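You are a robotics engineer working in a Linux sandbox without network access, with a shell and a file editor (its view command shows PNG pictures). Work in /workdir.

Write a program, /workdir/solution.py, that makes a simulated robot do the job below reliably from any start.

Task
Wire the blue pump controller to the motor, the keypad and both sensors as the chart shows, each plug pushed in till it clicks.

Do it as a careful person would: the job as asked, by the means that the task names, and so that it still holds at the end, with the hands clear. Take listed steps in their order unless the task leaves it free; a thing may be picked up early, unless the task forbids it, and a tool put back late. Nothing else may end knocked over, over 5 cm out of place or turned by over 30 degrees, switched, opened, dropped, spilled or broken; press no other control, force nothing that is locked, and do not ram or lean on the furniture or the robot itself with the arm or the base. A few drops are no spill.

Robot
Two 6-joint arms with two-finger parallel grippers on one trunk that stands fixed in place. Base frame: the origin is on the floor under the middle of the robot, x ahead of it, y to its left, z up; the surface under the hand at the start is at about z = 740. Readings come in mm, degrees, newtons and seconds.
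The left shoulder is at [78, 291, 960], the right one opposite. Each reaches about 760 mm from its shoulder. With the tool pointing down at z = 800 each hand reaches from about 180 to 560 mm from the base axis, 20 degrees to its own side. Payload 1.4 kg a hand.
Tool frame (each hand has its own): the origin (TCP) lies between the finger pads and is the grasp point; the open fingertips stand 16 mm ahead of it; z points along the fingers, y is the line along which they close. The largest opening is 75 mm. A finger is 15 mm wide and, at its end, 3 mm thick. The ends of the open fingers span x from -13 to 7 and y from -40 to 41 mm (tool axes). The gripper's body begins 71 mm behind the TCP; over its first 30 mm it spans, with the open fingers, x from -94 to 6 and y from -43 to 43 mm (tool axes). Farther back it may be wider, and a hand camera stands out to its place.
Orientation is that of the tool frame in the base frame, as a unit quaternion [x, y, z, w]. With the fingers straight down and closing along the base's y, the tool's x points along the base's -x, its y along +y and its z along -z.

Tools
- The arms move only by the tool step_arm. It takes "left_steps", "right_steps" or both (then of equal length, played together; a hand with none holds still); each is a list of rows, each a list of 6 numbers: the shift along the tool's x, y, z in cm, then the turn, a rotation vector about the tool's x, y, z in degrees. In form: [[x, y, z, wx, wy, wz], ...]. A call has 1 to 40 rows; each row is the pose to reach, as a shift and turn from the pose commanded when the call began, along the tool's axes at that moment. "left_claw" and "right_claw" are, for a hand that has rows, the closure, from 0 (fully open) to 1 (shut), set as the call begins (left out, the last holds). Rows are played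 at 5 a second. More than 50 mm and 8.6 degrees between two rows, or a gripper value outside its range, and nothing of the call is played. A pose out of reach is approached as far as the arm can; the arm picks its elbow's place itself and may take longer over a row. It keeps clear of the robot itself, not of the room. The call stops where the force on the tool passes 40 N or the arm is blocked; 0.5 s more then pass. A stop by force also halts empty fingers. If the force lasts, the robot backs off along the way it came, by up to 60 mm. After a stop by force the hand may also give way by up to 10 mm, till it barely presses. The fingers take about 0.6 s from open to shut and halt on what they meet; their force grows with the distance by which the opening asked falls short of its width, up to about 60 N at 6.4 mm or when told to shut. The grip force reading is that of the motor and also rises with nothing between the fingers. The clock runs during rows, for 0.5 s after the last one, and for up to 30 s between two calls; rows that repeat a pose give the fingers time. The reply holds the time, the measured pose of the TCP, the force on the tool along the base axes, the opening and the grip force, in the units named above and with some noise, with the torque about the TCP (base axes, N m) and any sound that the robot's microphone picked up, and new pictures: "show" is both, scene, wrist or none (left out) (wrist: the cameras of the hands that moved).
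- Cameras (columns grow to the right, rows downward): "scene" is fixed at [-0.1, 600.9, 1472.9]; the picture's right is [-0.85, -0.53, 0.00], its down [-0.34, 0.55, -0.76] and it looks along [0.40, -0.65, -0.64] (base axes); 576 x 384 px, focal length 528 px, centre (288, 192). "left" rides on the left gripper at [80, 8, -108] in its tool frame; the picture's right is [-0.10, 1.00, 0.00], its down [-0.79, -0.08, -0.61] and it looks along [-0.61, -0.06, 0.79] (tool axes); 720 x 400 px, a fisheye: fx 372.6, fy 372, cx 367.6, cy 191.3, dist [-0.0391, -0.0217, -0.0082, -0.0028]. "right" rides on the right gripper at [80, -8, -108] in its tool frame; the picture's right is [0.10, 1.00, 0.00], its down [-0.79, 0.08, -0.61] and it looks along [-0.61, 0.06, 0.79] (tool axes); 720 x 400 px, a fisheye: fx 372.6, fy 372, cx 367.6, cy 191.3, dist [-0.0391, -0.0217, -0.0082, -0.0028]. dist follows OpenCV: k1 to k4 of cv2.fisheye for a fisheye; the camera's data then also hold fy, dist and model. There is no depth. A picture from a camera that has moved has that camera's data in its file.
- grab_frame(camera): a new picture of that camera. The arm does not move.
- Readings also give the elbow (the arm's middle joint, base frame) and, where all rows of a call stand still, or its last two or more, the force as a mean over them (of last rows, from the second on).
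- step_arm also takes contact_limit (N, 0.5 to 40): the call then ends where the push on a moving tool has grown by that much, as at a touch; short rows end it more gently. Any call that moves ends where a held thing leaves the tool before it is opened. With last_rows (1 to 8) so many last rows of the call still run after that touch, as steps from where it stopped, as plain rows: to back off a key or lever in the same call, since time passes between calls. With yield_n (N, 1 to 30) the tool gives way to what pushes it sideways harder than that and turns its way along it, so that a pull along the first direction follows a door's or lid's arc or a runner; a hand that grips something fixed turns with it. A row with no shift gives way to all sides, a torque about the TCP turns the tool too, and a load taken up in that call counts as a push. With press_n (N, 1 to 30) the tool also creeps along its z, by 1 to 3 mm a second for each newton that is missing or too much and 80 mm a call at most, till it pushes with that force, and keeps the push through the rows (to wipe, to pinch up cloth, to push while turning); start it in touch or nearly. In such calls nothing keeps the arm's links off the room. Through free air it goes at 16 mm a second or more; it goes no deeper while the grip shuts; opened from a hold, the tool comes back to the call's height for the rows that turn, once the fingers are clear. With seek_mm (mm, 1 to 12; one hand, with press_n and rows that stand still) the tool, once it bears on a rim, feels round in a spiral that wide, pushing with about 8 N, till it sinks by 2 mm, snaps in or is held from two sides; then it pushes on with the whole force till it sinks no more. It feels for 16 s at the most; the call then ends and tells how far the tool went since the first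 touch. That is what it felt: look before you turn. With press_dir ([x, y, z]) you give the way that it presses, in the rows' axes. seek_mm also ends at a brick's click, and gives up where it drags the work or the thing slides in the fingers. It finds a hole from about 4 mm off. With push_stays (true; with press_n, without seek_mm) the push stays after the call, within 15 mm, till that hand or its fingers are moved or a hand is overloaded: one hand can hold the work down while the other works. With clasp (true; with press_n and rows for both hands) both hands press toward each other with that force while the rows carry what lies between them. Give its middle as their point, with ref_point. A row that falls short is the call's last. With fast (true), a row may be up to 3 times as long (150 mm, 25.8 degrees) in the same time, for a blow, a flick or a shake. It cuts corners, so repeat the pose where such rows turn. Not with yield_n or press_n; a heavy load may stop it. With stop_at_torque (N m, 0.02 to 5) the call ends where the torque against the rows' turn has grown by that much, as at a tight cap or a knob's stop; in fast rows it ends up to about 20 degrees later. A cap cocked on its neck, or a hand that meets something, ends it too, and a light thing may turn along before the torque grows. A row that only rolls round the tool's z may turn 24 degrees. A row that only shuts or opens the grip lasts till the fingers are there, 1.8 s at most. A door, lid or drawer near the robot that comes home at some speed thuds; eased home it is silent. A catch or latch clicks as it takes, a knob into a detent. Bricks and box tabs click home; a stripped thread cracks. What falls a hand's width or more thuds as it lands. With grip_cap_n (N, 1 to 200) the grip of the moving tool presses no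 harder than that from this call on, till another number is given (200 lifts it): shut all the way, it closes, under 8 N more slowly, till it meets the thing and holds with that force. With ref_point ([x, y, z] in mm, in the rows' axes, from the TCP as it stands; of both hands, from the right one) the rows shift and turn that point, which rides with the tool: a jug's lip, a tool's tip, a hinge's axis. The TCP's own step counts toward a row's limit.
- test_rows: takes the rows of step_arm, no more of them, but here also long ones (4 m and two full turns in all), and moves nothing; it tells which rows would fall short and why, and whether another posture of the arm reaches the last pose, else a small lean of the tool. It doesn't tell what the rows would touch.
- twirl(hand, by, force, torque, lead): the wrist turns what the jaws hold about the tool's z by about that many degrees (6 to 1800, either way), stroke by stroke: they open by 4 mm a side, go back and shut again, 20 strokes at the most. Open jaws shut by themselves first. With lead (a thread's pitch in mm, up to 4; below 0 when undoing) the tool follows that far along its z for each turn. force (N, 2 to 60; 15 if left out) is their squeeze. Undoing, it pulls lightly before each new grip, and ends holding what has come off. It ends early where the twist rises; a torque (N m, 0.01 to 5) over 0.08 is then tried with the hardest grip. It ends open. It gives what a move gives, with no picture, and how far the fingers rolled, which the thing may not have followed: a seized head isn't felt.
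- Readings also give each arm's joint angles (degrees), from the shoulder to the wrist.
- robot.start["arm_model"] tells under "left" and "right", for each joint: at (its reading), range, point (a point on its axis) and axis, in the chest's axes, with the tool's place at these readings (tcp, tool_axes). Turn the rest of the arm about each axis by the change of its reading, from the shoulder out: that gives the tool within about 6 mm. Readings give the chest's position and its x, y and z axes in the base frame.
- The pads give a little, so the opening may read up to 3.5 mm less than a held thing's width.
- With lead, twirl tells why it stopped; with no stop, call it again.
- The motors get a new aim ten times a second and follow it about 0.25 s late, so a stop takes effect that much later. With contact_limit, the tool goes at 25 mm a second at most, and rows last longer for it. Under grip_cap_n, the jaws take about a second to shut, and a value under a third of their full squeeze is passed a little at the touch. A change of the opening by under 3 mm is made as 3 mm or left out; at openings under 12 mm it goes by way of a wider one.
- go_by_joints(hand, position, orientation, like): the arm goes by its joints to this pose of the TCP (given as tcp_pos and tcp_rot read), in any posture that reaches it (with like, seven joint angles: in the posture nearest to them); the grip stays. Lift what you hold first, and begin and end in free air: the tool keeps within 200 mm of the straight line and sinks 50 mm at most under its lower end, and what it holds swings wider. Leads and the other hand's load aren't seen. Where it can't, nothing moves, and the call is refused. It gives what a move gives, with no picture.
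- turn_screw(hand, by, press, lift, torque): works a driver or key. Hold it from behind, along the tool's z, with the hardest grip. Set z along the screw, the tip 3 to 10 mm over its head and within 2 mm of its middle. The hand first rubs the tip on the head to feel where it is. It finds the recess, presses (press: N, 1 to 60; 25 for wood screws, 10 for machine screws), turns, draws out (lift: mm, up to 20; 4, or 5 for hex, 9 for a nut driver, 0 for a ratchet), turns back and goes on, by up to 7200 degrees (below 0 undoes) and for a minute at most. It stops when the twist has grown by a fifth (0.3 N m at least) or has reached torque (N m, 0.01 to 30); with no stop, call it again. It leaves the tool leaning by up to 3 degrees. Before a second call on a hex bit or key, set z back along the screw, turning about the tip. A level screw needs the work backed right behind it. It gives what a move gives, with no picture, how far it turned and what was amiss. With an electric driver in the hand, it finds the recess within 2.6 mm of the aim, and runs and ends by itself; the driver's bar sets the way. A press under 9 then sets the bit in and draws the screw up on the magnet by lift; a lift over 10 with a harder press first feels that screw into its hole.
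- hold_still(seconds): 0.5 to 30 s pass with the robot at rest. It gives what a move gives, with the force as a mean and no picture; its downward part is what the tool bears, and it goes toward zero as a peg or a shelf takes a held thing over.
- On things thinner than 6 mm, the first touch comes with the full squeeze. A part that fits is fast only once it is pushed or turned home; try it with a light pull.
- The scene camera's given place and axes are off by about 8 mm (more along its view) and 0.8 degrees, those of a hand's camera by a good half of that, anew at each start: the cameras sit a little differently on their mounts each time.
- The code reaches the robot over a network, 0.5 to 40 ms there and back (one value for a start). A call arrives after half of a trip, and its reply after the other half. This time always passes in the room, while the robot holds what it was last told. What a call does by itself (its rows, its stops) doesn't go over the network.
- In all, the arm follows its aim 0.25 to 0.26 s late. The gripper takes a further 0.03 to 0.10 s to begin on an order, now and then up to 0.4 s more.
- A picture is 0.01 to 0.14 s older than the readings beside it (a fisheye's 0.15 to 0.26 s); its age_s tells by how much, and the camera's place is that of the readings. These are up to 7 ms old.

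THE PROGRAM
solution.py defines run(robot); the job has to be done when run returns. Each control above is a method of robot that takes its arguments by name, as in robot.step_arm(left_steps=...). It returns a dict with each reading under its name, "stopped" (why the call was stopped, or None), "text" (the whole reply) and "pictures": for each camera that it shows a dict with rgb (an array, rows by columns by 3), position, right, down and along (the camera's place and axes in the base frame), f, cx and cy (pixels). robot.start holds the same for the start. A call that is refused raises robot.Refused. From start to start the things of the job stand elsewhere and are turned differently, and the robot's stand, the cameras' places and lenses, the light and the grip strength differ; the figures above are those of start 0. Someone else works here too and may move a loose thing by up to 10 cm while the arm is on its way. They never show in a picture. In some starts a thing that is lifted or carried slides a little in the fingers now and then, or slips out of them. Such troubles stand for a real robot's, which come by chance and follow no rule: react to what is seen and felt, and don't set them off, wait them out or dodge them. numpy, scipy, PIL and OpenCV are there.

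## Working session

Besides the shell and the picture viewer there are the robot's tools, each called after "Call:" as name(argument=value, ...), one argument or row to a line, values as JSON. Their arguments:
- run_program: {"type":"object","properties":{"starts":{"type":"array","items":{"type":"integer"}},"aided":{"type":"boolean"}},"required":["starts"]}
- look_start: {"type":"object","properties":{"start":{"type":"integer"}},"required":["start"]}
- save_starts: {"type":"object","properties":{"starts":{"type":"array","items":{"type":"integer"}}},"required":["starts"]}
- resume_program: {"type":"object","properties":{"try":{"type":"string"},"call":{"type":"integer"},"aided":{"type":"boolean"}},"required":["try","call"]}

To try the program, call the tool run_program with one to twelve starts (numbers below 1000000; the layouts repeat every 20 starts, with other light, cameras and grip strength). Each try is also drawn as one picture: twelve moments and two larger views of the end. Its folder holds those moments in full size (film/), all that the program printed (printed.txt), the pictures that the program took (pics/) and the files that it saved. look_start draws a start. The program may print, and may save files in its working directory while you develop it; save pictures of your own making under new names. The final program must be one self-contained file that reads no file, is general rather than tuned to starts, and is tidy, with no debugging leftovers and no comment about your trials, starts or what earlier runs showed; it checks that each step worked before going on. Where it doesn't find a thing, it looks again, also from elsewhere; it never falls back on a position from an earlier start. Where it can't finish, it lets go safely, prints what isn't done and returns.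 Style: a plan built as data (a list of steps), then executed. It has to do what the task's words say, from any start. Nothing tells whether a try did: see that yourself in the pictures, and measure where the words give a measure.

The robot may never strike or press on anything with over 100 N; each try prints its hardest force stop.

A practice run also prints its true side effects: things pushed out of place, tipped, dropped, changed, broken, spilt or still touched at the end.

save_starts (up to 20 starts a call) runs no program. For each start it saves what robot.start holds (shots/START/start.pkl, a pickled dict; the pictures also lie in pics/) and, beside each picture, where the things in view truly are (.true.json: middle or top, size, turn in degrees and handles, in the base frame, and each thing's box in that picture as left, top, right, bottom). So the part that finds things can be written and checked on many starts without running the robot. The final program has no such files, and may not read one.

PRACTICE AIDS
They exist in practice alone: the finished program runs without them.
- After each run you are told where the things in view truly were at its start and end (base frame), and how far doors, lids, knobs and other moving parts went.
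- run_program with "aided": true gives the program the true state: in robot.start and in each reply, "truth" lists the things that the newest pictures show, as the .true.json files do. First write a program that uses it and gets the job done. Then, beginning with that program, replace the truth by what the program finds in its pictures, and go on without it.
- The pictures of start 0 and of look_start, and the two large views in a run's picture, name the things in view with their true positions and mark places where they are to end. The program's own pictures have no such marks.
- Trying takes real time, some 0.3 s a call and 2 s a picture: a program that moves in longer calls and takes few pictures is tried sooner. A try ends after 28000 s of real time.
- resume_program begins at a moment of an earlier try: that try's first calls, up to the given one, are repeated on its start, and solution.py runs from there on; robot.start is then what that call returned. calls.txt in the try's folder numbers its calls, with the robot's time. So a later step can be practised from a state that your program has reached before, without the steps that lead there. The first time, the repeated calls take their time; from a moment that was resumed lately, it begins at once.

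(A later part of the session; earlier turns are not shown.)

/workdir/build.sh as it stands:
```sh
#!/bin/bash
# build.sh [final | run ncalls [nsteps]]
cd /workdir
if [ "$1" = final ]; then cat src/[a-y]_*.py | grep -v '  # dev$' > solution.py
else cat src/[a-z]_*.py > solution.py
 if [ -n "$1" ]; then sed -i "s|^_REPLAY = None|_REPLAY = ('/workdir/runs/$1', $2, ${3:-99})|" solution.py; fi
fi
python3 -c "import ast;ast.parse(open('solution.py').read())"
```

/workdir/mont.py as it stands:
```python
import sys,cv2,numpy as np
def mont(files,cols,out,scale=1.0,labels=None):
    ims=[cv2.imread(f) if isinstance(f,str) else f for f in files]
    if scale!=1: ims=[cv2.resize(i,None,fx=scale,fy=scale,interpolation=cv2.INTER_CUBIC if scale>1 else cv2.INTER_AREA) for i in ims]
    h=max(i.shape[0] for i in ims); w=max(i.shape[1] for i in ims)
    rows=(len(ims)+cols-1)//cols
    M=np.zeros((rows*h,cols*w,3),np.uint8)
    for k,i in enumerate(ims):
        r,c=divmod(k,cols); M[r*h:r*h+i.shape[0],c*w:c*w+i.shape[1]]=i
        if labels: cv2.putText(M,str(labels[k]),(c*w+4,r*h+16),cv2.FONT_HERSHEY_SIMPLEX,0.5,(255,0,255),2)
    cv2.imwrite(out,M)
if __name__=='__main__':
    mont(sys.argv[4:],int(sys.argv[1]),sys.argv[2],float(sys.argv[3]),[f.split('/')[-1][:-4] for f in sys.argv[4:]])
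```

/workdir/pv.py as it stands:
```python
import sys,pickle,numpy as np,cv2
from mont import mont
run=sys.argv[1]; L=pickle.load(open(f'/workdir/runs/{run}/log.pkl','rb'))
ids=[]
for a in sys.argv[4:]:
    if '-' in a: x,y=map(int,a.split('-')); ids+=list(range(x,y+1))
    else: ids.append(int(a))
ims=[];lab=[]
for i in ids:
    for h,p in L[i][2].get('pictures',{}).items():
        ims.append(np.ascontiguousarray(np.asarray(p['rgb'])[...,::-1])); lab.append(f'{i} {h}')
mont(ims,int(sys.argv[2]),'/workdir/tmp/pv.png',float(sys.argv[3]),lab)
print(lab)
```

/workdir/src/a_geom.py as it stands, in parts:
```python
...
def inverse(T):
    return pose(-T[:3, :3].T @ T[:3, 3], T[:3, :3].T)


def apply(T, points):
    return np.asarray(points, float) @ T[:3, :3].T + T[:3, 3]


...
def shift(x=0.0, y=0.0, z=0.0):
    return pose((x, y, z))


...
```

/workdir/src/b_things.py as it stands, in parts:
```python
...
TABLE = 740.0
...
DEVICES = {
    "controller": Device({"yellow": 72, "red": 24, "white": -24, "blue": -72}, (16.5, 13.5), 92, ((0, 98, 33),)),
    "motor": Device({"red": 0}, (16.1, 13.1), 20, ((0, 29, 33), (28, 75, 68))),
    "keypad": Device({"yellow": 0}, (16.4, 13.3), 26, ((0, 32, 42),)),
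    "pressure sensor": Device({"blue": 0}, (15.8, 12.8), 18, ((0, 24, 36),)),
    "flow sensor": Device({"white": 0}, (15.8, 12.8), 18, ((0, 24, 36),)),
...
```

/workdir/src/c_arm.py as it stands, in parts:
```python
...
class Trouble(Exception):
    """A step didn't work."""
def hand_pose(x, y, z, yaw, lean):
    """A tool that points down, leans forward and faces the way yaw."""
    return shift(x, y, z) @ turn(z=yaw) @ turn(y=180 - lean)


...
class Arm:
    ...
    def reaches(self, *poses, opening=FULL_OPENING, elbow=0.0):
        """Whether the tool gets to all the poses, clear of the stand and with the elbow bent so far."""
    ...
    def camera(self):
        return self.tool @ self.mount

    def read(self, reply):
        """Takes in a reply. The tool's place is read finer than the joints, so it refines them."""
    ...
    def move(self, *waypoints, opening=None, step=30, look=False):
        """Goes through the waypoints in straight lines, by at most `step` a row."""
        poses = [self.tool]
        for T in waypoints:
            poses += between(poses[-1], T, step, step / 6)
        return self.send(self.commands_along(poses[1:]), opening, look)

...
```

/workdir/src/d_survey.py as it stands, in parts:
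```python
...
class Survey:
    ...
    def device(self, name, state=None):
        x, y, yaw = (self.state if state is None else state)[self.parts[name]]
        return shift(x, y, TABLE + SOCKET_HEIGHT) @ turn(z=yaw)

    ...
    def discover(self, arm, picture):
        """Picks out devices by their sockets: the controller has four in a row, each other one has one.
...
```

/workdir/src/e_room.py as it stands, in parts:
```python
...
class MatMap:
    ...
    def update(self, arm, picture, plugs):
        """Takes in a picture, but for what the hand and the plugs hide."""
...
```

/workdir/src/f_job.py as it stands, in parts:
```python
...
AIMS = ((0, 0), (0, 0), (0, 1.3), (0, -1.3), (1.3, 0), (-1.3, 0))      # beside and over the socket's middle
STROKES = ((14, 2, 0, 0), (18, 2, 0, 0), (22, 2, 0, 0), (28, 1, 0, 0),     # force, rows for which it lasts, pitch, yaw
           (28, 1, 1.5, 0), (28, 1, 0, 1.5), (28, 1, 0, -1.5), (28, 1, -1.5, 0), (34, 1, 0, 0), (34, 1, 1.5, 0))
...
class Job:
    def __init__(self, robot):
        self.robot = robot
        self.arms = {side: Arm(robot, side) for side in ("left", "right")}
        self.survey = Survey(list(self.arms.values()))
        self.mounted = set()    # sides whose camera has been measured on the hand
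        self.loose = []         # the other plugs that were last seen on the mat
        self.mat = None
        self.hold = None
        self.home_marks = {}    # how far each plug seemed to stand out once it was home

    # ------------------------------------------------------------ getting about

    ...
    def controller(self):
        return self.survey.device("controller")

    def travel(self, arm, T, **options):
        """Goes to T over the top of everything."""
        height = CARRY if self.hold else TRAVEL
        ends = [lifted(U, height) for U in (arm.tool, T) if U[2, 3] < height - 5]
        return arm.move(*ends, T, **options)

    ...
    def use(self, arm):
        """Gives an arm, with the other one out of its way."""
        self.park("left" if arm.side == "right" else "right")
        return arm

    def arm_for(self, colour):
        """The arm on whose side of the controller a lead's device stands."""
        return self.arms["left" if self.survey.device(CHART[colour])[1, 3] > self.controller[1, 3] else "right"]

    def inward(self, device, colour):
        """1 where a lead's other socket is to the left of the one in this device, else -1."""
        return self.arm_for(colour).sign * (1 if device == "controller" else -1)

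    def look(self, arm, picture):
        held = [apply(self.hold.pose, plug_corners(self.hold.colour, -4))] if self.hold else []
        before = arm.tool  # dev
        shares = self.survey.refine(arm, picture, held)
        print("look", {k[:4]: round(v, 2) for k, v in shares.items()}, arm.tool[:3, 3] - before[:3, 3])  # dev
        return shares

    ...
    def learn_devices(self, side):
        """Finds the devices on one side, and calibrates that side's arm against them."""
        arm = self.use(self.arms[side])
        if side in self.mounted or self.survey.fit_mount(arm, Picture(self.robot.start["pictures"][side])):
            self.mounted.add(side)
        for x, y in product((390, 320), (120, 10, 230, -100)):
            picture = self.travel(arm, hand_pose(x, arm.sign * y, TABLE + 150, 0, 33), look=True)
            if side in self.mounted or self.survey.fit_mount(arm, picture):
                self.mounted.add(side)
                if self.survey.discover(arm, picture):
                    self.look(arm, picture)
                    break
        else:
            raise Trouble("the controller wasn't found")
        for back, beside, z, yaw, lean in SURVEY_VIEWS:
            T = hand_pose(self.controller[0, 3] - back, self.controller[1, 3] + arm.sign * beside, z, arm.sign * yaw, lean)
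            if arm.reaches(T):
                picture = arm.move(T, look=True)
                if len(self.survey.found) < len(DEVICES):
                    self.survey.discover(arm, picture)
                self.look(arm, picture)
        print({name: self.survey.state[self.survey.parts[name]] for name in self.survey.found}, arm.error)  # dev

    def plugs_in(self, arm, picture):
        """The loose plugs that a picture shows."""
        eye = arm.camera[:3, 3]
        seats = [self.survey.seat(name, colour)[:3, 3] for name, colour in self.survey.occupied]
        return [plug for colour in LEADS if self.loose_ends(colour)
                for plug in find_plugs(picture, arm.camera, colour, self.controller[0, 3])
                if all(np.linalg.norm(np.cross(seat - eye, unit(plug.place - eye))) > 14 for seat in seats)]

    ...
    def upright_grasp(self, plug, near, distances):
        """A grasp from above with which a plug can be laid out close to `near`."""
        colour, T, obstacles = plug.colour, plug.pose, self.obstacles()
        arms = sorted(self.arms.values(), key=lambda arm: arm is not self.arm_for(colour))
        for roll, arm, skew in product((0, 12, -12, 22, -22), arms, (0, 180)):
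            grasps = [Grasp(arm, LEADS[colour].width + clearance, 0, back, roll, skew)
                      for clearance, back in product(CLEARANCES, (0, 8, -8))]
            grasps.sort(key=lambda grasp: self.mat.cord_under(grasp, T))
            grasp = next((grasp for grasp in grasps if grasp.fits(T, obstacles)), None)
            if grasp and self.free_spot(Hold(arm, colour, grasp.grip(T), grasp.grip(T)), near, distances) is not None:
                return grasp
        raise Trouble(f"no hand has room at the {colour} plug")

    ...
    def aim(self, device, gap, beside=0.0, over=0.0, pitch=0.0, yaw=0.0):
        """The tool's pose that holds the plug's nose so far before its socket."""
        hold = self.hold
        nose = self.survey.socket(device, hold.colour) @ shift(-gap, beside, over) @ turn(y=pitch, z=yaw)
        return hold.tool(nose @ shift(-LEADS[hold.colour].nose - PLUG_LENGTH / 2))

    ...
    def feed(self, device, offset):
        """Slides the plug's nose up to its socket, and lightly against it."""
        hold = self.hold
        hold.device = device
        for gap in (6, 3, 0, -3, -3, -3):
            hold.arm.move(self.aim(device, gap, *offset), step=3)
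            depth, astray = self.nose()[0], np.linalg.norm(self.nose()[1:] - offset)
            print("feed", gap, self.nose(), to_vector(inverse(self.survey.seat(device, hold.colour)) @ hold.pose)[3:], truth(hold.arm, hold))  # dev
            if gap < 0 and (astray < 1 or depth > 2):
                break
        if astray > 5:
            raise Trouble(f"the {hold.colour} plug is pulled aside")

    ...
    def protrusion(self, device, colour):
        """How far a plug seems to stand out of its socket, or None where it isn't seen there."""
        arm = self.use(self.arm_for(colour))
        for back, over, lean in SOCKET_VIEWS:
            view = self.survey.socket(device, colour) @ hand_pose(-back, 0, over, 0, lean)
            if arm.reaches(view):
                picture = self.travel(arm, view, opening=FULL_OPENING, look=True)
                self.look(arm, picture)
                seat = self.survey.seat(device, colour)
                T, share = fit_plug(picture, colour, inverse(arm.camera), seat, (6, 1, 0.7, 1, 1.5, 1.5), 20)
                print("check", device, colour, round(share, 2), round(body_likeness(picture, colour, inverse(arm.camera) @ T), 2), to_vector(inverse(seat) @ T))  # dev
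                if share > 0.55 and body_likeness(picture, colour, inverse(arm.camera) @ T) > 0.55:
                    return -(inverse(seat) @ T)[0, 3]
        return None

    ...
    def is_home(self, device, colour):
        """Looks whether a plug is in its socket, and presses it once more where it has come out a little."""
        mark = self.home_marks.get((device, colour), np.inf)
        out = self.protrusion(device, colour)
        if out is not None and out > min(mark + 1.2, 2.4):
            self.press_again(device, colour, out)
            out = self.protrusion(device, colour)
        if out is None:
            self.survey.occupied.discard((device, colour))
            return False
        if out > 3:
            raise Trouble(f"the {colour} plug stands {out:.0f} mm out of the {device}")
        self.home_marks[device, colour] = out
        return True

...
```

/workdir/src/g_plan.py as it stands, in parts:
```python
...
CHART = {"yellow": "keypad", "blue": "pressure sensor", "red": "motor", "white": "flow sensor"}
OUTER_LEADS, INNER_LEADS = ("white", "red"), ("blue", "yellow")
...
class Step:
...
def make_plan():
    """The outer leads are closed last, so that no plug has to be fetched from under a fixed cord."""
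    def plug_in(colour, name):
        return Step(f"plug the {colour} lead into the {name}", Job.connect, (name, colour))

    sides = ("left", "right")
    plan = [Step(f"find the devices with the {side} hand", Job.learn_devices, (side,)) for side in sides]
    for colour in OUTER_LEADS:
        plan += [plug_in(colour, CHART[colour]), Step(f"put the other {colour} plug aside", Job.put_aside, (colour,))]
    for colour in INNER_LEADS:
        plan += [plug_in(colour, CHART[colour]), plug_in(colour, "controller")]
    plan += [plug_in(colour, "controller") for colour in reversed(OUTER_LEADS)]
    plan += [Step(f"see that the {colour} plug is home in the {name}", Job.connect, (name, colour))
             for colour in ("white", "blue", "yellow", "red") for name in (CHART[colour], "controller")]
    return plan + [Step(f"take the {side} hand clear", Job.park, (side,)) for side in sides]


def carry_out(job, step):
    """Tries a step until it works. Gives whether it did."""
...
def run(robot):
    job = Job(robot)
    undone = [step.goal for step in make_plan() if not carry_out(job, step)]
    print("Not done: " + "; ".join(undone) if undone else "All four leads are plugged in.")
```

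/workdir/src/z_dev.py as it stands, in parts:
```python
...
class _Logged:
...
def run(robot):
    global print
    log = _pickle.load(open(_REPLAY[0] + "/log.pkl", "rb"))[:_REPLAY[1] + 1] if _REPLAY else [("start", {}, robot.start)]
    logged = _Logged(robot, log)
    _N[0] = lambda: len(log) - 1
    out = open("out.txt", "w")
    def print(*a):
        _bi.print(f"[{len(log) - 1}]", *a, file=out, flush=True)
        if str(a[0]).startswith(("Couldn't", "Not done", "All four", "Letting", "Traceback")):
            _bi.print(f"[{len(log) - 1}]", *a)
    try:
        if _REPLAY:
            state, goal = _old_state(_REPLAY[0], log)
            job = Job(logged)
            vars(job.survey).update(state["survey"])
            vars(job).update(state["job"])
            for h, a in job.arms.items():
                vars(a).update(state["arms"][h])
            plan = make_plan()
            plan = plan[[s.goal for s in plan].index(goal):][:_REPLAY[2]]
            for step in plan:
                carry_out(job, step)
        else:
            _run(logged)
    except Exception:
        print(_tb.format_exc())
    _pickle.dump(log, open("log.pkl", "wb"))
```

```bash
cd /workdir; python3 - <<'E'
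p='src/f_job.py'; s=open(p).read()
def rep(a,b,n=1):
    global s
    assert s.count(a)==n,(a,s.count(a)); s=s.replace(a,b)
rep('''                    return -(inverse(seat) @ T)[0, 3]
''','''                    eye, middle = apply(inverse(seat), [arm.camera[:3, 3], T[:3, 3]])
                    return middle[2] * (eye[0] - middle[0]) / (eye[2] - middle[2]) - middle[0]
''')
rep('''        """How far a plug seems to stand out of its socket, or None where it isn't seen there."""''',
'''        """How far a plug stands out of its socket, by where the line of sight to it meets the socket's
        level; or None where it isn't seen there."""''')
rep("min(mark + 1.2, 2.4)","min(mark + 1.2, 2.0)")
rep("hold.arm.move(self.aim(device, gap, *offset), step=3)","hold.arm.move(shift(z=SAG) @ self.aim(device, gap, *offset), step=3)")
rep('''STROKES = ''','''SAG = 0.5                       # by which the arm falls short in height on its last small steps
STROKES = ''')
rep('''        """The arm on whose side of the controller a lead's device stands."""
        return self.arms["left" if self.survey.device(CHART[colour])[1, 3] > self.controller[1, 3] else "right"]
''','''        """The arm on whose side of the controller a lead's device stands."""
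        side = "left" if self.survey.device(CHART[colour])[1, 3] > self.controller[1, 3] else "right"
        if CHART[colour] not in self.survey.found or side not in self.calibrated:
            raise Trouble(f"the {CHART[colour]} hasn't been found")
        return self.arms[side]
''')
rep('''        self.loose = []         # the other''','''        self.calibrated = set()     # and whose arm has been measured against the devices
        self.loose = []         # the other''')
rep('''        print({name: self.survey.state''','''        self.calibrated.add(side)
        print({name: self.survey.state''')
rep('''    def plugs_in(self''','''    def find_remaining_devices(self):
        """Looks from other places while a device is missing."""
        for side, back, beside in product(sorted(self.calibrated), (160, 220, 110), (140, 210)):
            arm = self.arms[side]
            T = hand_pose(self.controller[0, 3] - back, self.controller[1, 3] + arm.sign * beside, TABLE + 130, 0, 38)
            if len(self.survey.found) < len(DEVICES) and arm.reaches(T):
                picture = self.travel(self.use(arm), T, look=True)
                self.survey.discover(arm, picture)
                self.look(arm, picture)
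        if len(self.survey.found) < len(DEVICES):
            raise Trouble("not found: " + ", ".join(sorted(set(DEVICES) - self.survey.found)))

    def plugs_in(self''')
rep('''        self.mounted = set()    # sides whose camera has been measured on the hand
        self.calibrated = set()     # and whose arm has been measured against the devices
        self.loose = []         # the other plugs that were last seen on the mat
        self.mat = None
        self.hold = None
        self.home_marks = {}    # how far each plug seemed to stand out once it was home
''','''        self.mounted = set()        # sides whose camera has been measured on the hand
        self.calibrated = set()     # and whose arm has been measured against the devices
        self.loose = []             # the other plugs that were last seen on the mat
        self.mat = None
        self.hold = None
        self.home_marks = {}        # how far each plug seemed to stand out once it was home
''')
rep("arms = sorted(self.arms.values(), key=lambda arm: arm is not self.arm_for(colour))",
    "arms = sorted((self.arms[side] for side in self.calibrated), key=lambda arm: arm is not self.arm_for(colour))")
open(p,'w').write(s)

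p='src/g_plan.py'; s=open(p).read()
rep('''    for colour in OUTER_LEADS:
''','''    plan += [Step("find all five devices", Job.find_remaining_devices, ())]
    for colour in OUTER_LEADS:
''')
rep('''    job = Job(robot)
    undone = [step.goal for step in make_plan() if not carry_out(job, step)]
    print("Not done: " + "; ".join(undone) if undone else "All four leads are plugged in.")
''','''    job, undone = Job(robot), {}
    for step in make_plan():
        if carry_out(job, step):
            undone.pop((step.action, step.arguments), None)
        else:
            undone.setdefault((step.action, step.arguments), step.goal)
    print("Not done: " + "; ".join(undone.values()) if undone else "All four leads are plugged in.")
''')
open(p,'w').write(s)
p='src/z_dev.py'; s=open(p).read()
rep('''            vars(job).update(state["job"])
''','''            vars(job).update(state["job"], calibrated={"left", "right"})
''')
open(p,'w').write(s)
E
./build.sh
```

```text
(no output)
```

Call:
run_program(
  starts=[28,26,32,33,35,37,39,38],
  aided=true,
)

```text
start 28: the program ran to its end; ended at 684 s after 242 calls; force stops 1, the hardest at 40 N; side effects: none; picture: runs/028_start28/film.png
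truly, at the start (base frame, mm): red lead middle [372.0, 92.0, 743.0]; red plug middle [298.0, -18.0, 748.0], turned 154.0 degrees; red plug middle [335.0, -34.0, 748.0], turned 159.0 degrees; yellow lead middle [396.0, 57.0, 745.0]; yellow plug middle [412.0, -51.0, 747.0], turned -159.0 degrees; yellow plug middle [454.0, -34.0, 747.0], turned -161.0 degrees; blue lead middle [338.0, -252.0, 744.0]; blue plug middle [376.0, -152.0, 747.0], turned -34.0 degrees; blue plug middle [413.0, -175.0, 747.0], turned -31.0 degrees; white lead middle [326.0, -266.0, 744.0]; white plug middle [260.0, -152.0, 747.0], turned 20.0 degrees; white plug middle [293.0, -138.0, 747.0], turned 23.0 degrees
truly, at the end (base frame, mm): red lead middle [411.0, 108.0, 750.0]; red plug middle [462.0, -56.0, 748.0], turned -116.0 degrees; red plug middle [475.0, 209.0, 785.0], turned -89.0 degrees; yellow lead middle [421.0, 83.0, 764.0]; yellow plug middle [475.0, -28.0, 785.0], turned -90.0 degrees; yellow plug middle [475.0, 90.0, 785.0], turned -90.0 degrees; blue lead middle [381.0, -253.0, 761.0]; blue plug middle [474.0, -172.0, 785.0], turned -90.0 degrees; blue plug middle [474.0, -290.0, 785.0], turned -90.0 degrees; white lead middle [379.0, -266.0, 768.0]; white plug middle [474.0, -124.0, 785.0], turned -90.0 degrees; white plug middle [474.0, -410.0, 785.0], turned -91.0 degrees
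[196] Couldn't plug the red lead into the controller: the left arm stopped short: stopped in row 6 (left hand): the force on the tool passed its limit at 40 N (the readings are from after the stop); the commanded pose is now the measured one
[200] Letting go where the plug is: the red plug is stuck in the controller
[242] All four leads are plugged in.

start 26: the program ran to its end; ended at 597 s after 215 calls; force stops 0; side effects: none; picture: runs/028_start26/film.png
truly, at the start (base frame, mm): red lead middle [354.0, 340.0, 742.0]; red plug middle [278.0, 230.0, 748.0], turned 155.0 degrees; red plug middle [317.0, 212.0, 748.0], turned 155.0 degrees; yellow lead middle [421.0, 139.0, 743.0]; yellow plug middle [356.0, 52.0, 747.0], turned 154.0 degrees; yellow plug middle [395.0, 33.0, 747.0], turned 154.0 degrees; blue lead middle [455.0, -208.0, 743.0]; blue plug middle [399.0, -124.0, 747.0], turned 33.0 degrees; blue plug middle [436.0, -100.0, 747.0], turned 33.0 degrees; white lead middle [275.0, -242.0, 742.0]; white plug middle [259.0, -111.0, 747.0], turned -2.0 degrees; white plug middle [303.0, -113.0, 747.0], turned -3.0 degrees
truly, at the end (base frame, mm): red lead middle [369.0, 217.0, 762.0]; red plug middle [475.0, 74.0, 785.0], turned -90.0 degrees; red plug middle [475.0, 360.0, 785.0], turned -90.0 degrees; yellow lead middle [374.0, 182.0, 764.0]; yellow plug middle [475.0, 122.0, 785.0], turned -90.0 degrees; yellow plug middle [475.0, 240.0, 785.0], turned -90.0 degrees; blue lead middle [375.0, -71.0, 762.0]; blue plug middle [474.0, -22.0, 785.0], turned -90.0 degrees; blue plug middle [474.0, -140.0, 785.0], turned -90.0 degrees; white lead middle [370.0, -117.0, 762.0]; white plug middle [474.0, 26.0, 785.0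], turned -90.0 degrees; white plug middle [473.0, -260.0, 784.0], turned -90.0 degrees
[215] All four leads are plugged in.

start 32: the program ran to its end; ended at 540 s after 202 calls; force stops 0; side effects: none; picture: runs/028_start32/film.png
truly, at the start (base frame, mm): red lead middle [265.0, 384.0, 742.0]; red plug middle [277.0, 251.0, 748.0], turned -165.0 degrees; red plug middle [319.0, 263.0, 748.0], turned -165.0 degrees; yellow lead middle [436.0, 158.0, 743.0]; yellow plug middle [401.0, 55.0, 747.0], turned 173.0 degrees; yellow plug middle [445.0, 50.0, 747.0], turned 173.0 degrees; blue lead middle [388.0, -214.0, 743.0]; blue plug middle [392.0, -106.0, 747.0], turned -14.0 degrees; blue plug middle [434.0, -118.0, 747.0], turned -15.0 degrees; white lead middle [323.0, -140.0, 742.0]; white plug middle [284.0, -15.0, 747.0], turned 8.0 degrees; white plug middle [328.0, -8.0, 747.0], turned 8.0 degrees
truly, at the end (base frame, mm): red lead middle [369.0, 217.0, 762.0]; red plug middle [475.0, 74.0, 785.0], turned -90.0 degrees; red plug middle [475.0, 360.0, 785.0], turned -90.0 degrees; yellow lead middle [374.0, 184.0, 762.0]; yellow plug middle [475.0, 122.0, 785.0], turned -90.0 degrees; yellow plug middle [475.0, 240.0, 784.0], turned -90.0 degrees; blue lead middle [374.0, -82.0, 763.0]; blue plug middle [474.0, -22.0, 785.0], turned -90.0 degrees; blue plug middle [474.0, -140.0, 785.0], turned -90.0 degrees; white lead middle [369.0, -117.0, 762.0]; white plug middle [473.0, 26.0, 783.0], turned -90.0 degrees; white plug middle [474.0, -260.0, 785.0], turned -90.0 degrees
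[202] All four leads are plugged in.

start 33: the program ran to its end; ended at 571 s after 208 calls; force stops 0; side effects: none; picture: runs/028_start33/film.png
truly, at the start (base frame, mm): red lead middle [327.0, 144.0, 742.0]; red plug middle [266.0, 26.0, 748.0], turned 162.0 degrees; red plug middle [308.0, 12.0, 748.0], turned 162.0 degrees; yellow lead middle [376.0, 32.0, 743.0]; yellow plug middle [391.0, -76.0, 747.0], turned -161.0 degrees; yellow plug middle [432.0, -61.0, 747.0], turned -161.0 degrees; blue lead middle [432.0, -370.0, 743.0]; blue plug middle [413.0, -265.0, 747.0], turned -1.0 degrees; blue plug middle [457.0, -266.0, 747.0], turned -1.0 degrees; white lead middle [287.0, -271.0, 742.0]; white plug middle [296.0, -139.0, 747.0], turned -13.0 degrees; white plug middle [339.0, -150.0, 747.0], turned -13.0 degrees
truly, at the end (base frame, mm): red lead middle [369.0, 67.0, 762.0]; red plug middle [475.0, -76.0, 784.0], turned -90.0 degrees; red plug middle [475.0, 210.0, 784.0], turned -90.0 degrees; yellow lead middle [374.0, 31.0, 763.0]; yellow plug middle [475.0, -28.0, 785.0], turned -90.0 degrees; yellow plug middle [475.0, 90.0, 785.0], turned -90.0 degrees; blue lead middle [374.0, -231.0, 763.0]; blue plug middle [474.0, -172.0, 785.0], turned -90.0 degrees; blue plug middle [474.0, -290.0, 785.0], turned -90.0 degrees; white lead middle [370.0, -267.0, 763.0]; white plug middle [474.0, -124.0, 785.0], turned -90.0 degrees; white plug middle [474.0, -410.0, 785.0], turned -90.0 degrees
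[208] All four leads are plugged in.

start 35: the program ran to its end; ended at 609 s after 221 calls; force stops 0; side effects: none; picture: runs/028_start35/film.png
truly, at the start (base frame, mm): red lead middle [283.0, 235.0, 742.0]; red plug middle [252.0, 105.0, 748.0], turned 176.0 degrees; red plug middle [295.0, 102.0, 748.0], turned 176.0 degrees; yellow lead middle [384.0, 197.0, 743.0]; yellow plug middle [376.0, 89.0, 747.0], turned -172.0 degrees; yellow plug middle [420.0, 94.0, 747.0], turned -172.0 degrees; blue lead middle [370.0, -92.0, 743.0]; blue plug middle [360.0, 15.0, 747.0], turned -6.0 degrees; blue plug middle [404.0, 10.0, 747.0], turned -6.0 degrees; white lead middle [296.0, -185.0, 743.0]; white plug middle [320.0, -57.0, 747.0], turned -20.0 degrees; white plug middle [362.0, -70.0, 748.0], turned -22.0 degrees
truly, at the end (base frame, mm): red lead middle [370.0, 167.0, 762.0]; red plug middle [475.0, 24.0, 784.0], turned -90.0 degrees; red plug middle [475.0, 310.0, 785.0], turned -90.0 degrees; yellow lead middle [374.0, 131.0, 763.0]; yellow plug middle [475.0, 72.0, 785.0], turned -90.0 degrees; yellow plug middle [475.0, 190.0, 784.0], turned -90.0 degrees; blue lead middle [374.0, -131.0, 763.0]; blue plug middle [474.0, -72.0, 785.0], turned -90.0 degrees; blue plug middle [474.0, -190.0, 785.0], turned -90.0 degrees; white lead middle [370.0, -167.0, 763.0]; white plug middle [474.0, -24.0, 785.0], turned -90.0 degrees; white plug middle [474.0, -310.0, 785.0], turned -90.0 degrees
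[221] All four leads are plugged in.

start 37: the program ran to its end; ended at 533 s after 193 calls; force stops 0; side effects: none; picture: runs/028_start37/film.png
truly, at the start (base frame, mm): red lead middle [317.0, 129.0, 742.0]; red plug middle [290.0, -1.0, 748.0], turned 178.0 degrees; red plug middle [334.0, -3.0, 748.0], turned 178.0 degrees; yellow lead middle [497.0, 139.0, 743.0]; yellow plug middle [440.0, 46.0, 747.0], turned 160.0 degrees; yellow plug middle [482.0, 31.0, 747.0], turned 160.0 degrees; blue lead middle [402.0, -177.0, 743.0]; blue plug middle [383.0, -71.0, 747.0], turned -2.0 degrees; blue plug middle [427.0, -73.0, 747.0], turned -2.0 degrees; white lead middle [294.0, -316.0, 742.0]; white plug middle [274.0, -186.0, 747.0], turned -1.0 degrees; white plug middle [318.0, -186.0, 747.0], turned -1.0 degrees
truly, at the end (base frame, mm): red lead middle [419.0, 66.0, 762.0]; red plug middle [525.0, -76.0, 784.0], turned -90.0 degrees; red plug middle [525.0, 210.0, 784.0], turned -90.0 degrees; yellow lead middle [424.0, 31.0, 762.0]; yellow plug middle [525.0, -28.0, 784.0], turned -90.0 degrees; yellow plug middle [525.0, 90.0, 785.0], turned -90.0 degrees; blue lead middle [424.0, -232.0, 763.0]; blue plug middle [524.0, -172.0, 785.0], turned -90.0 degrees; blue plug middle [524.0, -290.0, 785.0], turned -90.0 degrees; white lead middle [420.0, -267.0, 763.0]; white plug middle [524.0, -124.0, 785.0], turned -90.0 degrees; white plug middle [524.0, -410.0, 785.0], turned -90.0 degrees
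[193] All four leads are plugged in.

start 39: the program ran to its end; ended at 594 s after 216 calls; force stops 0; side effects: none; picture: runs/028_start39/film.png
truly, at the start (base frame, mm): red lead middle [283.0, 41.0, 742.0]; red plug middle [316.0, -87.0, 748.0], turned -156.0 degrees; red plug middle [357.0, -70.0, 748.0], turned -156.0 degrees; yellow lead middle [428.0, 57.0, 743.0]; yellow plug middle [404.0, -49.0, 747.0], turned 179.0 degrees; yellow plug middle [448.0, -50.0, 747.0], turned 179.0 degrees; blue lead middle [394.0, -389.0, 743.0]; blue plug middle [376.0, -284.0, 747.0], turned -2.0 degrees; blue plug middle [420.0, -285.0, 747.0], turned -2.0 degrees; white lead middle [342.0, -333.0, 742.0]; white plug middle [327.0, -202.0, 747.0], turned -3.0 degrees; white plug middle [371.0, -205.0, 747.0], turned -3.0 degrees
truly, at the end (base frame, mm): red lead middle [369.0, 66.0, 762.0]; red plug middle [475.0, -76.0, 784.0], turned -90.0 degrees; red plug middle [475.0, 210.0, 785.0], turned -89.0 degrees; yellow lead middle [374.0, 31.0, 762.0]; yellow plug middle [475.0, -28.0, 785.0], turned -90.0 degrees; yellow plug middle [475.0, 90.0, 784.0], turned -90.0 degrees; blue lead middle [374.0, -231.0, 763.0]; blue plug middle [474.0, -172.0, 785.0], turned -90.0 degrees; blue plug middle [474.0, -290.0, 785.0], turned -90.0 degrees; white lead middle [370.0, -267.0, 763.0]; white plug middle [474.0, -124.0, 785.0], turned -90.0 degrees; white plug middle [474.0, -410.0, 785.0], turned -90.0 degrees
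[216] All four leads are plugged in.

start 38: the program ran to its end; ended at 574 s after 211 calls; force stops 0; side effects: none; picture: runs/028_start38/film.png
truly, at the start (base frame, mm): red lead middle [320.0, 186.0, 742.0]; red plug middle [285.0, 58.0, 748.0], turned 174.0 degrees; red plug middle [329.0, 54.0, 748.0], turned 174.0 degrees; yellow lead middle [421.0, 305.0, 743.0]; yellow plug middle [402.0, 198.0, 747.0], turned -178.0 degrees; yellow plug middle [446.0, 199.0, 747.0], turned -178.0 degrees; blue lead middle [421.0, -26.0, 743.0]; blue plug middle [409.0, 80.0, 747.0], turned -5.0 degrees; blue plug middle [453.0, 76.0, 747.0], turned -5.0 degrees; white lead middle [348.0, -256.0, 742.0]; white plug middle [326.0, -126.0, 747.0], turned 0.0 degrees; white plug middle [371.0, -126.0, 747.0], turned 0.0 degrees
truly, at the end (base frame, mm): red lead middle [369.0, 217.0, 762.0]; red plug middle [475.0, 74.0, 784.0], turned -90.0 degrees; red plug middle [475.0, 360.0, 784.0], turned -90.0 degrees; yellow lead middle [374.0, 181.0, 763.0]; yellow plug middle [475.0, 122.0, 784.0], turned -90.0 degrees; yellow plug middle [475.0, 240.0, 785.0], turned -90.0 degrees; blue lead middle [374.0, -81.0, 763.0]; blue plug middle [474.0, -22.0, 785.0], turned -90.0 degrees; blue plug middle [474.0, -140.0, 784.0], turned -90.0 degrees; white lead middle [370.0, -117.0, 763.0]; white plug middle [474.0, 26.0, 785.0], turned -90.0 degrees; white plug middle [474.0, -260.0, 785.0], turned -90.0 degrees
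[211] All four leads are plugged in.
```

```bash
cd /workdir; cut -c1-220 runs/028_start28/out.txt | sed -n '/plug the yellow lead into the controller/,$p' | grep -v '\] look' | head -130; python3 pv.py 028_start28 3 0.8 178-203 230-242
```

```text
[138] STEP plug the yellow lead into the controller
[140] seen [('yellow', array([381.,  41.]), -95, 3, 2.5), ('red', array([264.,  43.]), -128, 0, 2.49), ('white', array([ 286., -226.]), 106, 1, 2.14)]
[141] hover 0.83 0.79 [ 0.17 -1.52  4.03 81.03 -0.44 -2.26] [379.59  41.04 749.93] -96 84
[142] hover 0.86 0.9 [-0.09  1.39  0.76 -0.07  1.15  0.36] [378.99  41.2  750.12] -95 84
[142] pick yellow [378.99  41.2  748.67] -95 left 36 0 0 0 0
[143] hover 0.86 0.89 [ 0.19  1.    0.09  1.46 -0.07 -0.28] [378.98  41.01 749.67] -95 86
[144] miss [-0.28 -0.98  0.49  0.27 -0.09 -0.01] [-0.3  0.   0.1]
[146] grip 0.74 [ 0.65 -0.07  0.   -0.22 -0.62 -0.02] 0.59 [ 0.67 -0.08  0.03 -0.19 -0.96 -0.02] 13.0 [-0.47 12.04  0.05]
[146] set down [415.59  29.04 757.58] -96 145
[153] seen [('red', array([273.,  52.]), -126, 1, 2.49), ('yellow', array([440.,  37.]), -81, 0, 2.47), ('white', array([ 285., -226.]), 106, 1, 2.2)]
[154] hover 0.9 0.71 [ 0.57  0.3  -1.31 -0.04  1.02  0.16] [440.68  36.82 746.85] -81 0
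[154] pick yellow [440.68  36.82 747.  ] -81 left 30.0 30 8.0 0.0 0
[155] hover 0.77 0.65 [-0.02 -0.16  0.02  0.06 -0.21 -0.27] [440.51  36.82 747.02] -81 0
[156] miss [ 0.71  0.59 -0.11 -0.1   0.12 -0.02] [-0.4  0.7  4.8]
[158] grip 0.83 [ 0.68  0.04 -0.05 -0.02  0.29 -0.03] 0.83 [ 1.36  0.01 -0.37 -0.    0.14  0.  ] 15.0 [-9.46 -0.05 10.74]
[159] lined [-0.05  2.62  1.56 -0.57 -0.04  0.4 ] [-0.1   1.13 -0.07]
[159] grip 0.85 [ 0.45  0.07  0.02  0.03  0.46 -0.1 ] 0.83 [ 0.64  0.07 -0.05  0.03  0.66 -0.08] 15.1 [-9.26 -0.08 10.64]
[160] lined [ 1.15  2.99  1.35 -0.69  0.15  0.28] [-0.94  1.85  0.06]
[160] grip 0.82 [ 0.41  0.02  0.07  0.04  0.44 -0.18] 0.82 [ 0.53  0.02  0.03  0.04  0.65 -0.18] 15.1 [-9.21 -0.05 10.6 ]
[161] lined [ 0.18  2.22  0.98 -0.58  0.16  0.41] [-0.71  1.3   0.29]
[161] grip 0.82 [ 0.37  0.03  0.05  0.04  0.08 -0.2 ] 0.82 [ 0.73  0.01 -0.12  0.05 -0.03 -0.18] 15.1 [-9.11 -0.05 10.67]
[162] feed 6 [-6.67  1.89 -0.89] [ 0.6   0.28 -0.25] ([456.0, -26.0, 784.0], -90.0, 90)
[163] feed 3 [-3.31 -0.24 -1.03] [0.15 0.32 0.01] ([459.0, -29.0, 784.0], -90.0, 90)
[164] feed 0 [ 1.47  0.82 -0.78] [0.   0.16 0.19] ([464.0, -28.0, 784.0], -90.0, 90)
[165] feed -3 [ 1.98  0.72 -0.34] [ 0.21  0.23 -0.24] ([464.0, -28.0, 785.0], -91.0, 90)
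[166] stroke 14 (0, 0, 0, 0) [ 6.9  -0.91  0.42] [ 0.11 -0.8   0.04] None 15.1 ([470.0, -28.0, 785.0], -90.0, 91)
[167] stroke 18 (0, 0, 0, 0) [ 7.14 -0.74  0.33] [ 0.6  -0.33 -0.03] None 15.1 ([471.0, -28.0, 785.0], -90.0, 90)
[168] stroke 22 (0, 0, 0, 0) [11.68 -0.92  0.36] [ 0.29 -0.97  0.03] snap 15.0 ([475.0, -28.0, 785.0], -90.0, 91)
[171] check controller yellow 0.91 0.86 [-0.52  0.24  0.35 -0.19  0.   -0.41]
[171] STEP plug the red lead into the controller
[173] seen [('red', array([270.,  50.]), -133, 0, 2.49), ('white', array([ 287., -227.]), 105, 3, 2.07)]
[175] hover 0.92 0.85 [  2.75  -0.12   3.28  -0.2  -11.74  -0.76] [267.56  47.91 748.75] -134 0
[175] pick red [267.56  47.91 748.  ] -134 left 42.0 35 8.0 0.0 0
[176] hover 0.93 0.87 [ 0.54  0.36  0.88 -0.29 -0.32 -0.13] [267.45  47.27 748.88] -134 0
[177] miss [-1.24  0.06  0.    0.09 -0.    0.19] [1.2 1.7 6.9]
[179] grip 0.59 [ 0.69  0.01 -1.52  0.07 -0.19 -0.08] 0.9 [  0.57   0.02  -4.19   0.09 -14.81  -0.16] 20.9 [-7.13 -0.   12.47]
[181] lined [-1.47  2.72  0.74 -0.61  0.14 -0.  ] [-0.86  1.24 -0.25]
[181] grip 0.77 [-0.03  0.01 -0.09  0.07  0.37 -0.07] 0.78 [-0.21  0.03  0.07  0.07  0.77 -0.06] 21.0 [-3.03 -0.   16.49]
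[182] lined [ 0.91  3.61  0.33 -1.13  0.46  0.29] [-1.49  2.48 -0.28]
[182] grip 0.76 [-0.02 -0.04 -0.07  0.08  0.26 -0.19] 0.78 [-0.21 -0.01  0.1   0.07  0.6  -0.15] 21.0 [-3.02  0.05 16.48]
[183] lined [-2.95  0.52  1.3  -0.11 -0.54 -0.04] [-1.85  2.43 -0.15]
[183] grip 0.8 [-0.29  0.02  0.1   0.06  0.36 -0.05] 0.8 [-0.52  0.03  0.3   0.06  0.81 -0.06] 21.0 [-2.77 -0.02 16.3 ]
[184] feed 6 [-7.58  2.53 -0.44] [ 0.4   0.3  -0.06] ([453.0, -74.0, 785.0], -91.0, 90)
[185] feed 3 [-3.12  2.07 -0.52] [ 0.64  0.44 -0.05] ([458.0, -74.0, 786.0], -91.0, 90)
[186] feed 0 [ 0.6  -0.51 -0.55] [-0.07 -0.02 -0.42] ([462.0, -77.0, 785.0], -91.0, 90)
[187] feed -3 [ 2.    2.7  -0.62] [ 0.64  0.31 -0.02] ([463.0, -74.0, 785.0], -91.0, 90)
[188] stroke 14 (0, 0, 0, 0) [ 8.18 -0.13 -0.77] [ 0.33 -1.05 -0.11] None 21.0 ([470.0, -76.0, 784.0], -90.0, 91)
[189] stroke 18 (0, 0, 0, 0) [ 9.44  0.27 -0.5 ] [ 0.56 -0.79 -0.28] None 21.0 ([471.0, -76.0, 785.0], -91.0, 91)
[190] stroke 22 (0, 0, 0, 0) [ 9.09  0.39 -0.68] [ 0.85  0.02 -0.37] None 20.9 ([470.0, -76.0, 785.0], -91.0, 90)
[191] stroke 28 (0, 0, 0, 0) [ 9.18  0.34 -0.53] [ 0.89  0.07 -0.27] None 20.9 ([470.0, -76.0, 785.0], -91.0, 90)
[192] stroke 28 (0, 0, 1.5, 0) [ 9.12 -0.01 -0.5 ] [ 0.74  1.16 -0.32] None 20.9 ([470.0, -76.0, 785.0], -91.0, 89)
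[193] stroke 28 (0, 0, 0, 1.5) [10.17  1.91 -0.52] [0.48 0.24 1.07] None 20.9 ([470.0, -76.0, 785.0], -90.0, 90)
[194] stroke 28 (0, 0, 0, -1.5) [ 9.55  1.17 -0.48] [ 0.53  0.04 -1.48] None 20.9 ([470.0, -75.0, 785.0], -92.0, 90)
[195] stroke 28 (0, 0, -1.5, 0) [11.67  2.49 -0.62] [ 0.38 -1.75  0.19] None 20.9 ([471.0, -76.0, 784.0], -90.0, 92)
[196] Couldn't plug the red lead into the controller: the left arm stopped short: stopped in row 6 (left hand): the force on the tool passed its limit at 40 N (the readings are from after the stop); the commanded pose is
[197] stroke -12 () [ 4.84 10.33 -6.37] [3.63 0.14 0.5 ] None 20.9 ([463.0, -69.0, 779.0], -90.0, 90)
[198] stroke -16 () [  4.73  12.45 -13.  ] [ 3.6  -0.38  1.1 ] None 20.9 ([463.0, -67.0, 771.0], -90.0, 90)
[199] stroke -20 () [  4.75  13.15 -13.4 ] [ 3.71 -0.58  0.76] None 20.9 ([463.0, -66.0, 771.0], -90.0, 90)
[200] stroke -24 () [  4.77  10.4  -12.05] [ 3.47 -0.66  0.57] None 20.9 ([463.0, -69.0, 772.0], -90.0, 91)
[200] Letting go where the plug is: the red plug is stuck in the controller
[205] check controller red 0.31 0.27 [ 9.24  6.7   0.4   0.39 -0.26  2.82]
[206] check controller red 0.4 0.38 [13.11  6.87  0.39  0.06  0.96  2.52]
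[207] check controller red 0.63 0.6 [16.08  6.92  1.03 -0.05 -0.78  3.11]
[207] STEP plug the white lead into the controller
[210] seen [('white', array([ 285., -225.]), 105, 3, 2.38)]
[212] hover 0.91 0.84 [ 2.08 -3.55  2.01 -4.34 -4.56  0.43] [ 288.05 -221.95  748.11] 106 -1
[212] pick white [ 288.05 -221.95  747.  ] 106 right 34.0 35 8.0 0.0 0
[213] hover 0.9 0.82 [ 0.5   0.15  1.28 -0.98 -0.54  0.04] [ 287.77 -221.51  748.28] 106 -1
[215] miss [-1.08  2.21 -0.35 -0.25 -0.19  0.55] [-0.3 -2.1  8. ]
[217] grip 0.68 [ 0.46  0.22  0.94 -0.05  0.82  0.06] 0.71 [-0.37  0.14  1.35 -0.03  1.77  0.08] 13.2 [-7.69 -0.22 10.83]
[218] lined [ 1.68 -0.6   2.15  0.4   0.44 -0.21] [-0.4  -0.35  0.15]
[218] grip 0.62 [-0.15  0.05  1.08 -0.13 -0.49  0.13] 0.66 [-1.01 -0.01  1.4  -0.11 -0.47  0.17] 13.2 [-6.83 -0.06 10.85]
[219] lined [ 1.8  -1.56  2.53  0.39 -0.01 -0.16] [-0.92 -0.64  0.17]
[219] grip 0.65 [-0.17  0.06  0.8  -0.12 -0.01  0.09] 0.72 [-1.09 -0.01  1.18 -0.1   0.42  0.15] 13.2 [-6.9  -0.07 11.07]
[220] lined [ 1.43 -0.08  2.83  0.32  0.39 -0.16] [-0.65 -0.24  0.12]
[220] grip 0.62 [-0.17  0.05  0.89 -0.13 -0.27  0.08] 0.65 [-1.03 -0.02  1.24 -0.09 -0.04  0.1 ] 13.2 [-6.85 -0.06 11.02]
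[221] feed 6 [-8.43 -1.17 -3.88] [-0.22  0.67 -0.16] ([453.0, -126.0, 782.0], -90.0, 89)
[222] feed 3 [-3.19 -0.34  0.69] [-0.04  0.23  0.18] ([458.0, -125.0, 786.0], -90.0, 89)
[223] feed 0 [ 0.75 -0.95 -2.28] [-0.45  0.15 -0.06] ([462.0, -125.0, 783.0], -90.0, 89)
[224] feed -3 [2.59 0.13 0.25] [-0.18  0.17 -0.01] ([464.0, -124.0, 785.0], -90.0, 89)
[225] stroke 14 (0, 0, 0, 0) [6.41 0.6  0.08] [ 0.03 -0.54  0.08] None 13.2 ([468.0, -124.0, 785.0], -90.0, 90)
[226] stroke 18 (0, 0, 0, 0) [6.84 0.77 0.31] [-0.1  -0.19  0.28] None 13.2 ([469.0, -124.0, 785.0], -90.0, 90)
[227] stroke 22 (0, 0, 0, 0) [11.64  0.36 -0.06] [ 0.1  -0.89 -0.06] snap 13.2 ([474.0, -124.0, 785.0], -90.0, 90)
[230] check controller white 0.92 0.87 [-0.67 -0.11  0.63 -0.65 -0.57 -0.37]
[230] STEP see that the white plug is home in the flow sensor
[231] check flow sensor white 0.86 0.83 [-0.7   0.15  0.75 -0.89 -0.39 -1.18]
[231] STEP see that the white plug is home in the controller
[232] check controller white 0.89 0.87 [-0.81 -0.03  0.69 -0.74 -0.61 -0.44]
[232] STEP see that the blue plug is home in the pressure sensor
[233] check pressure sensor blue 0.85 0.82 [-0.76 -0.25  0.61 -0.5  -0.45 -0.34]
[233] STEP see that the blue plug is home in the controller
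[234] check controller blue 0.88 0.86 [-1.   -0.18  0.41 -0.24 -0.73  0.32]
[234] STEP see that the yellow plug is home in the keypad
[236] check keypad yellow 0.92 0.89 [-0.48  0.02  0.41  0.54 -0.3   0.26]
[236] STEP see that the yellow plug is home in the controller
[237] check controller yellow 0.89 0.87 [-0.37  0.32  0.21  0.31 -0.19 -0.43]
[237] STEP see that the red plug is home in the motor
[238] check motor red 0.82 0.79 [-0.15 -0.43  0.24 -0.12  0.56  0.92]
[238] STEP see that the red plug is home in the controller
[239] check controller red 0.43 0.36 [ 9.64  6.63  0.2   0.14 -0.15  2.42]
[240] check controller red 0.37 0.36 [12.74  6.89  0.48  0.11  0.29  2.25]
[241] check controller red 0.62 0.6 [16.18  6.96  0.97  0.06 -0.28  3.33]
[241] STEP take the left hand clear
[242] STEP take the right hand clear
[242] All four leads are plugged in.
['179 left', '181 left', '182 left', '183 left', '230 right', '231 right', '232 right', '233 right', '234 right', '236 left', '237 left', '238 left', '239 left', '240 left', '241 left']
```

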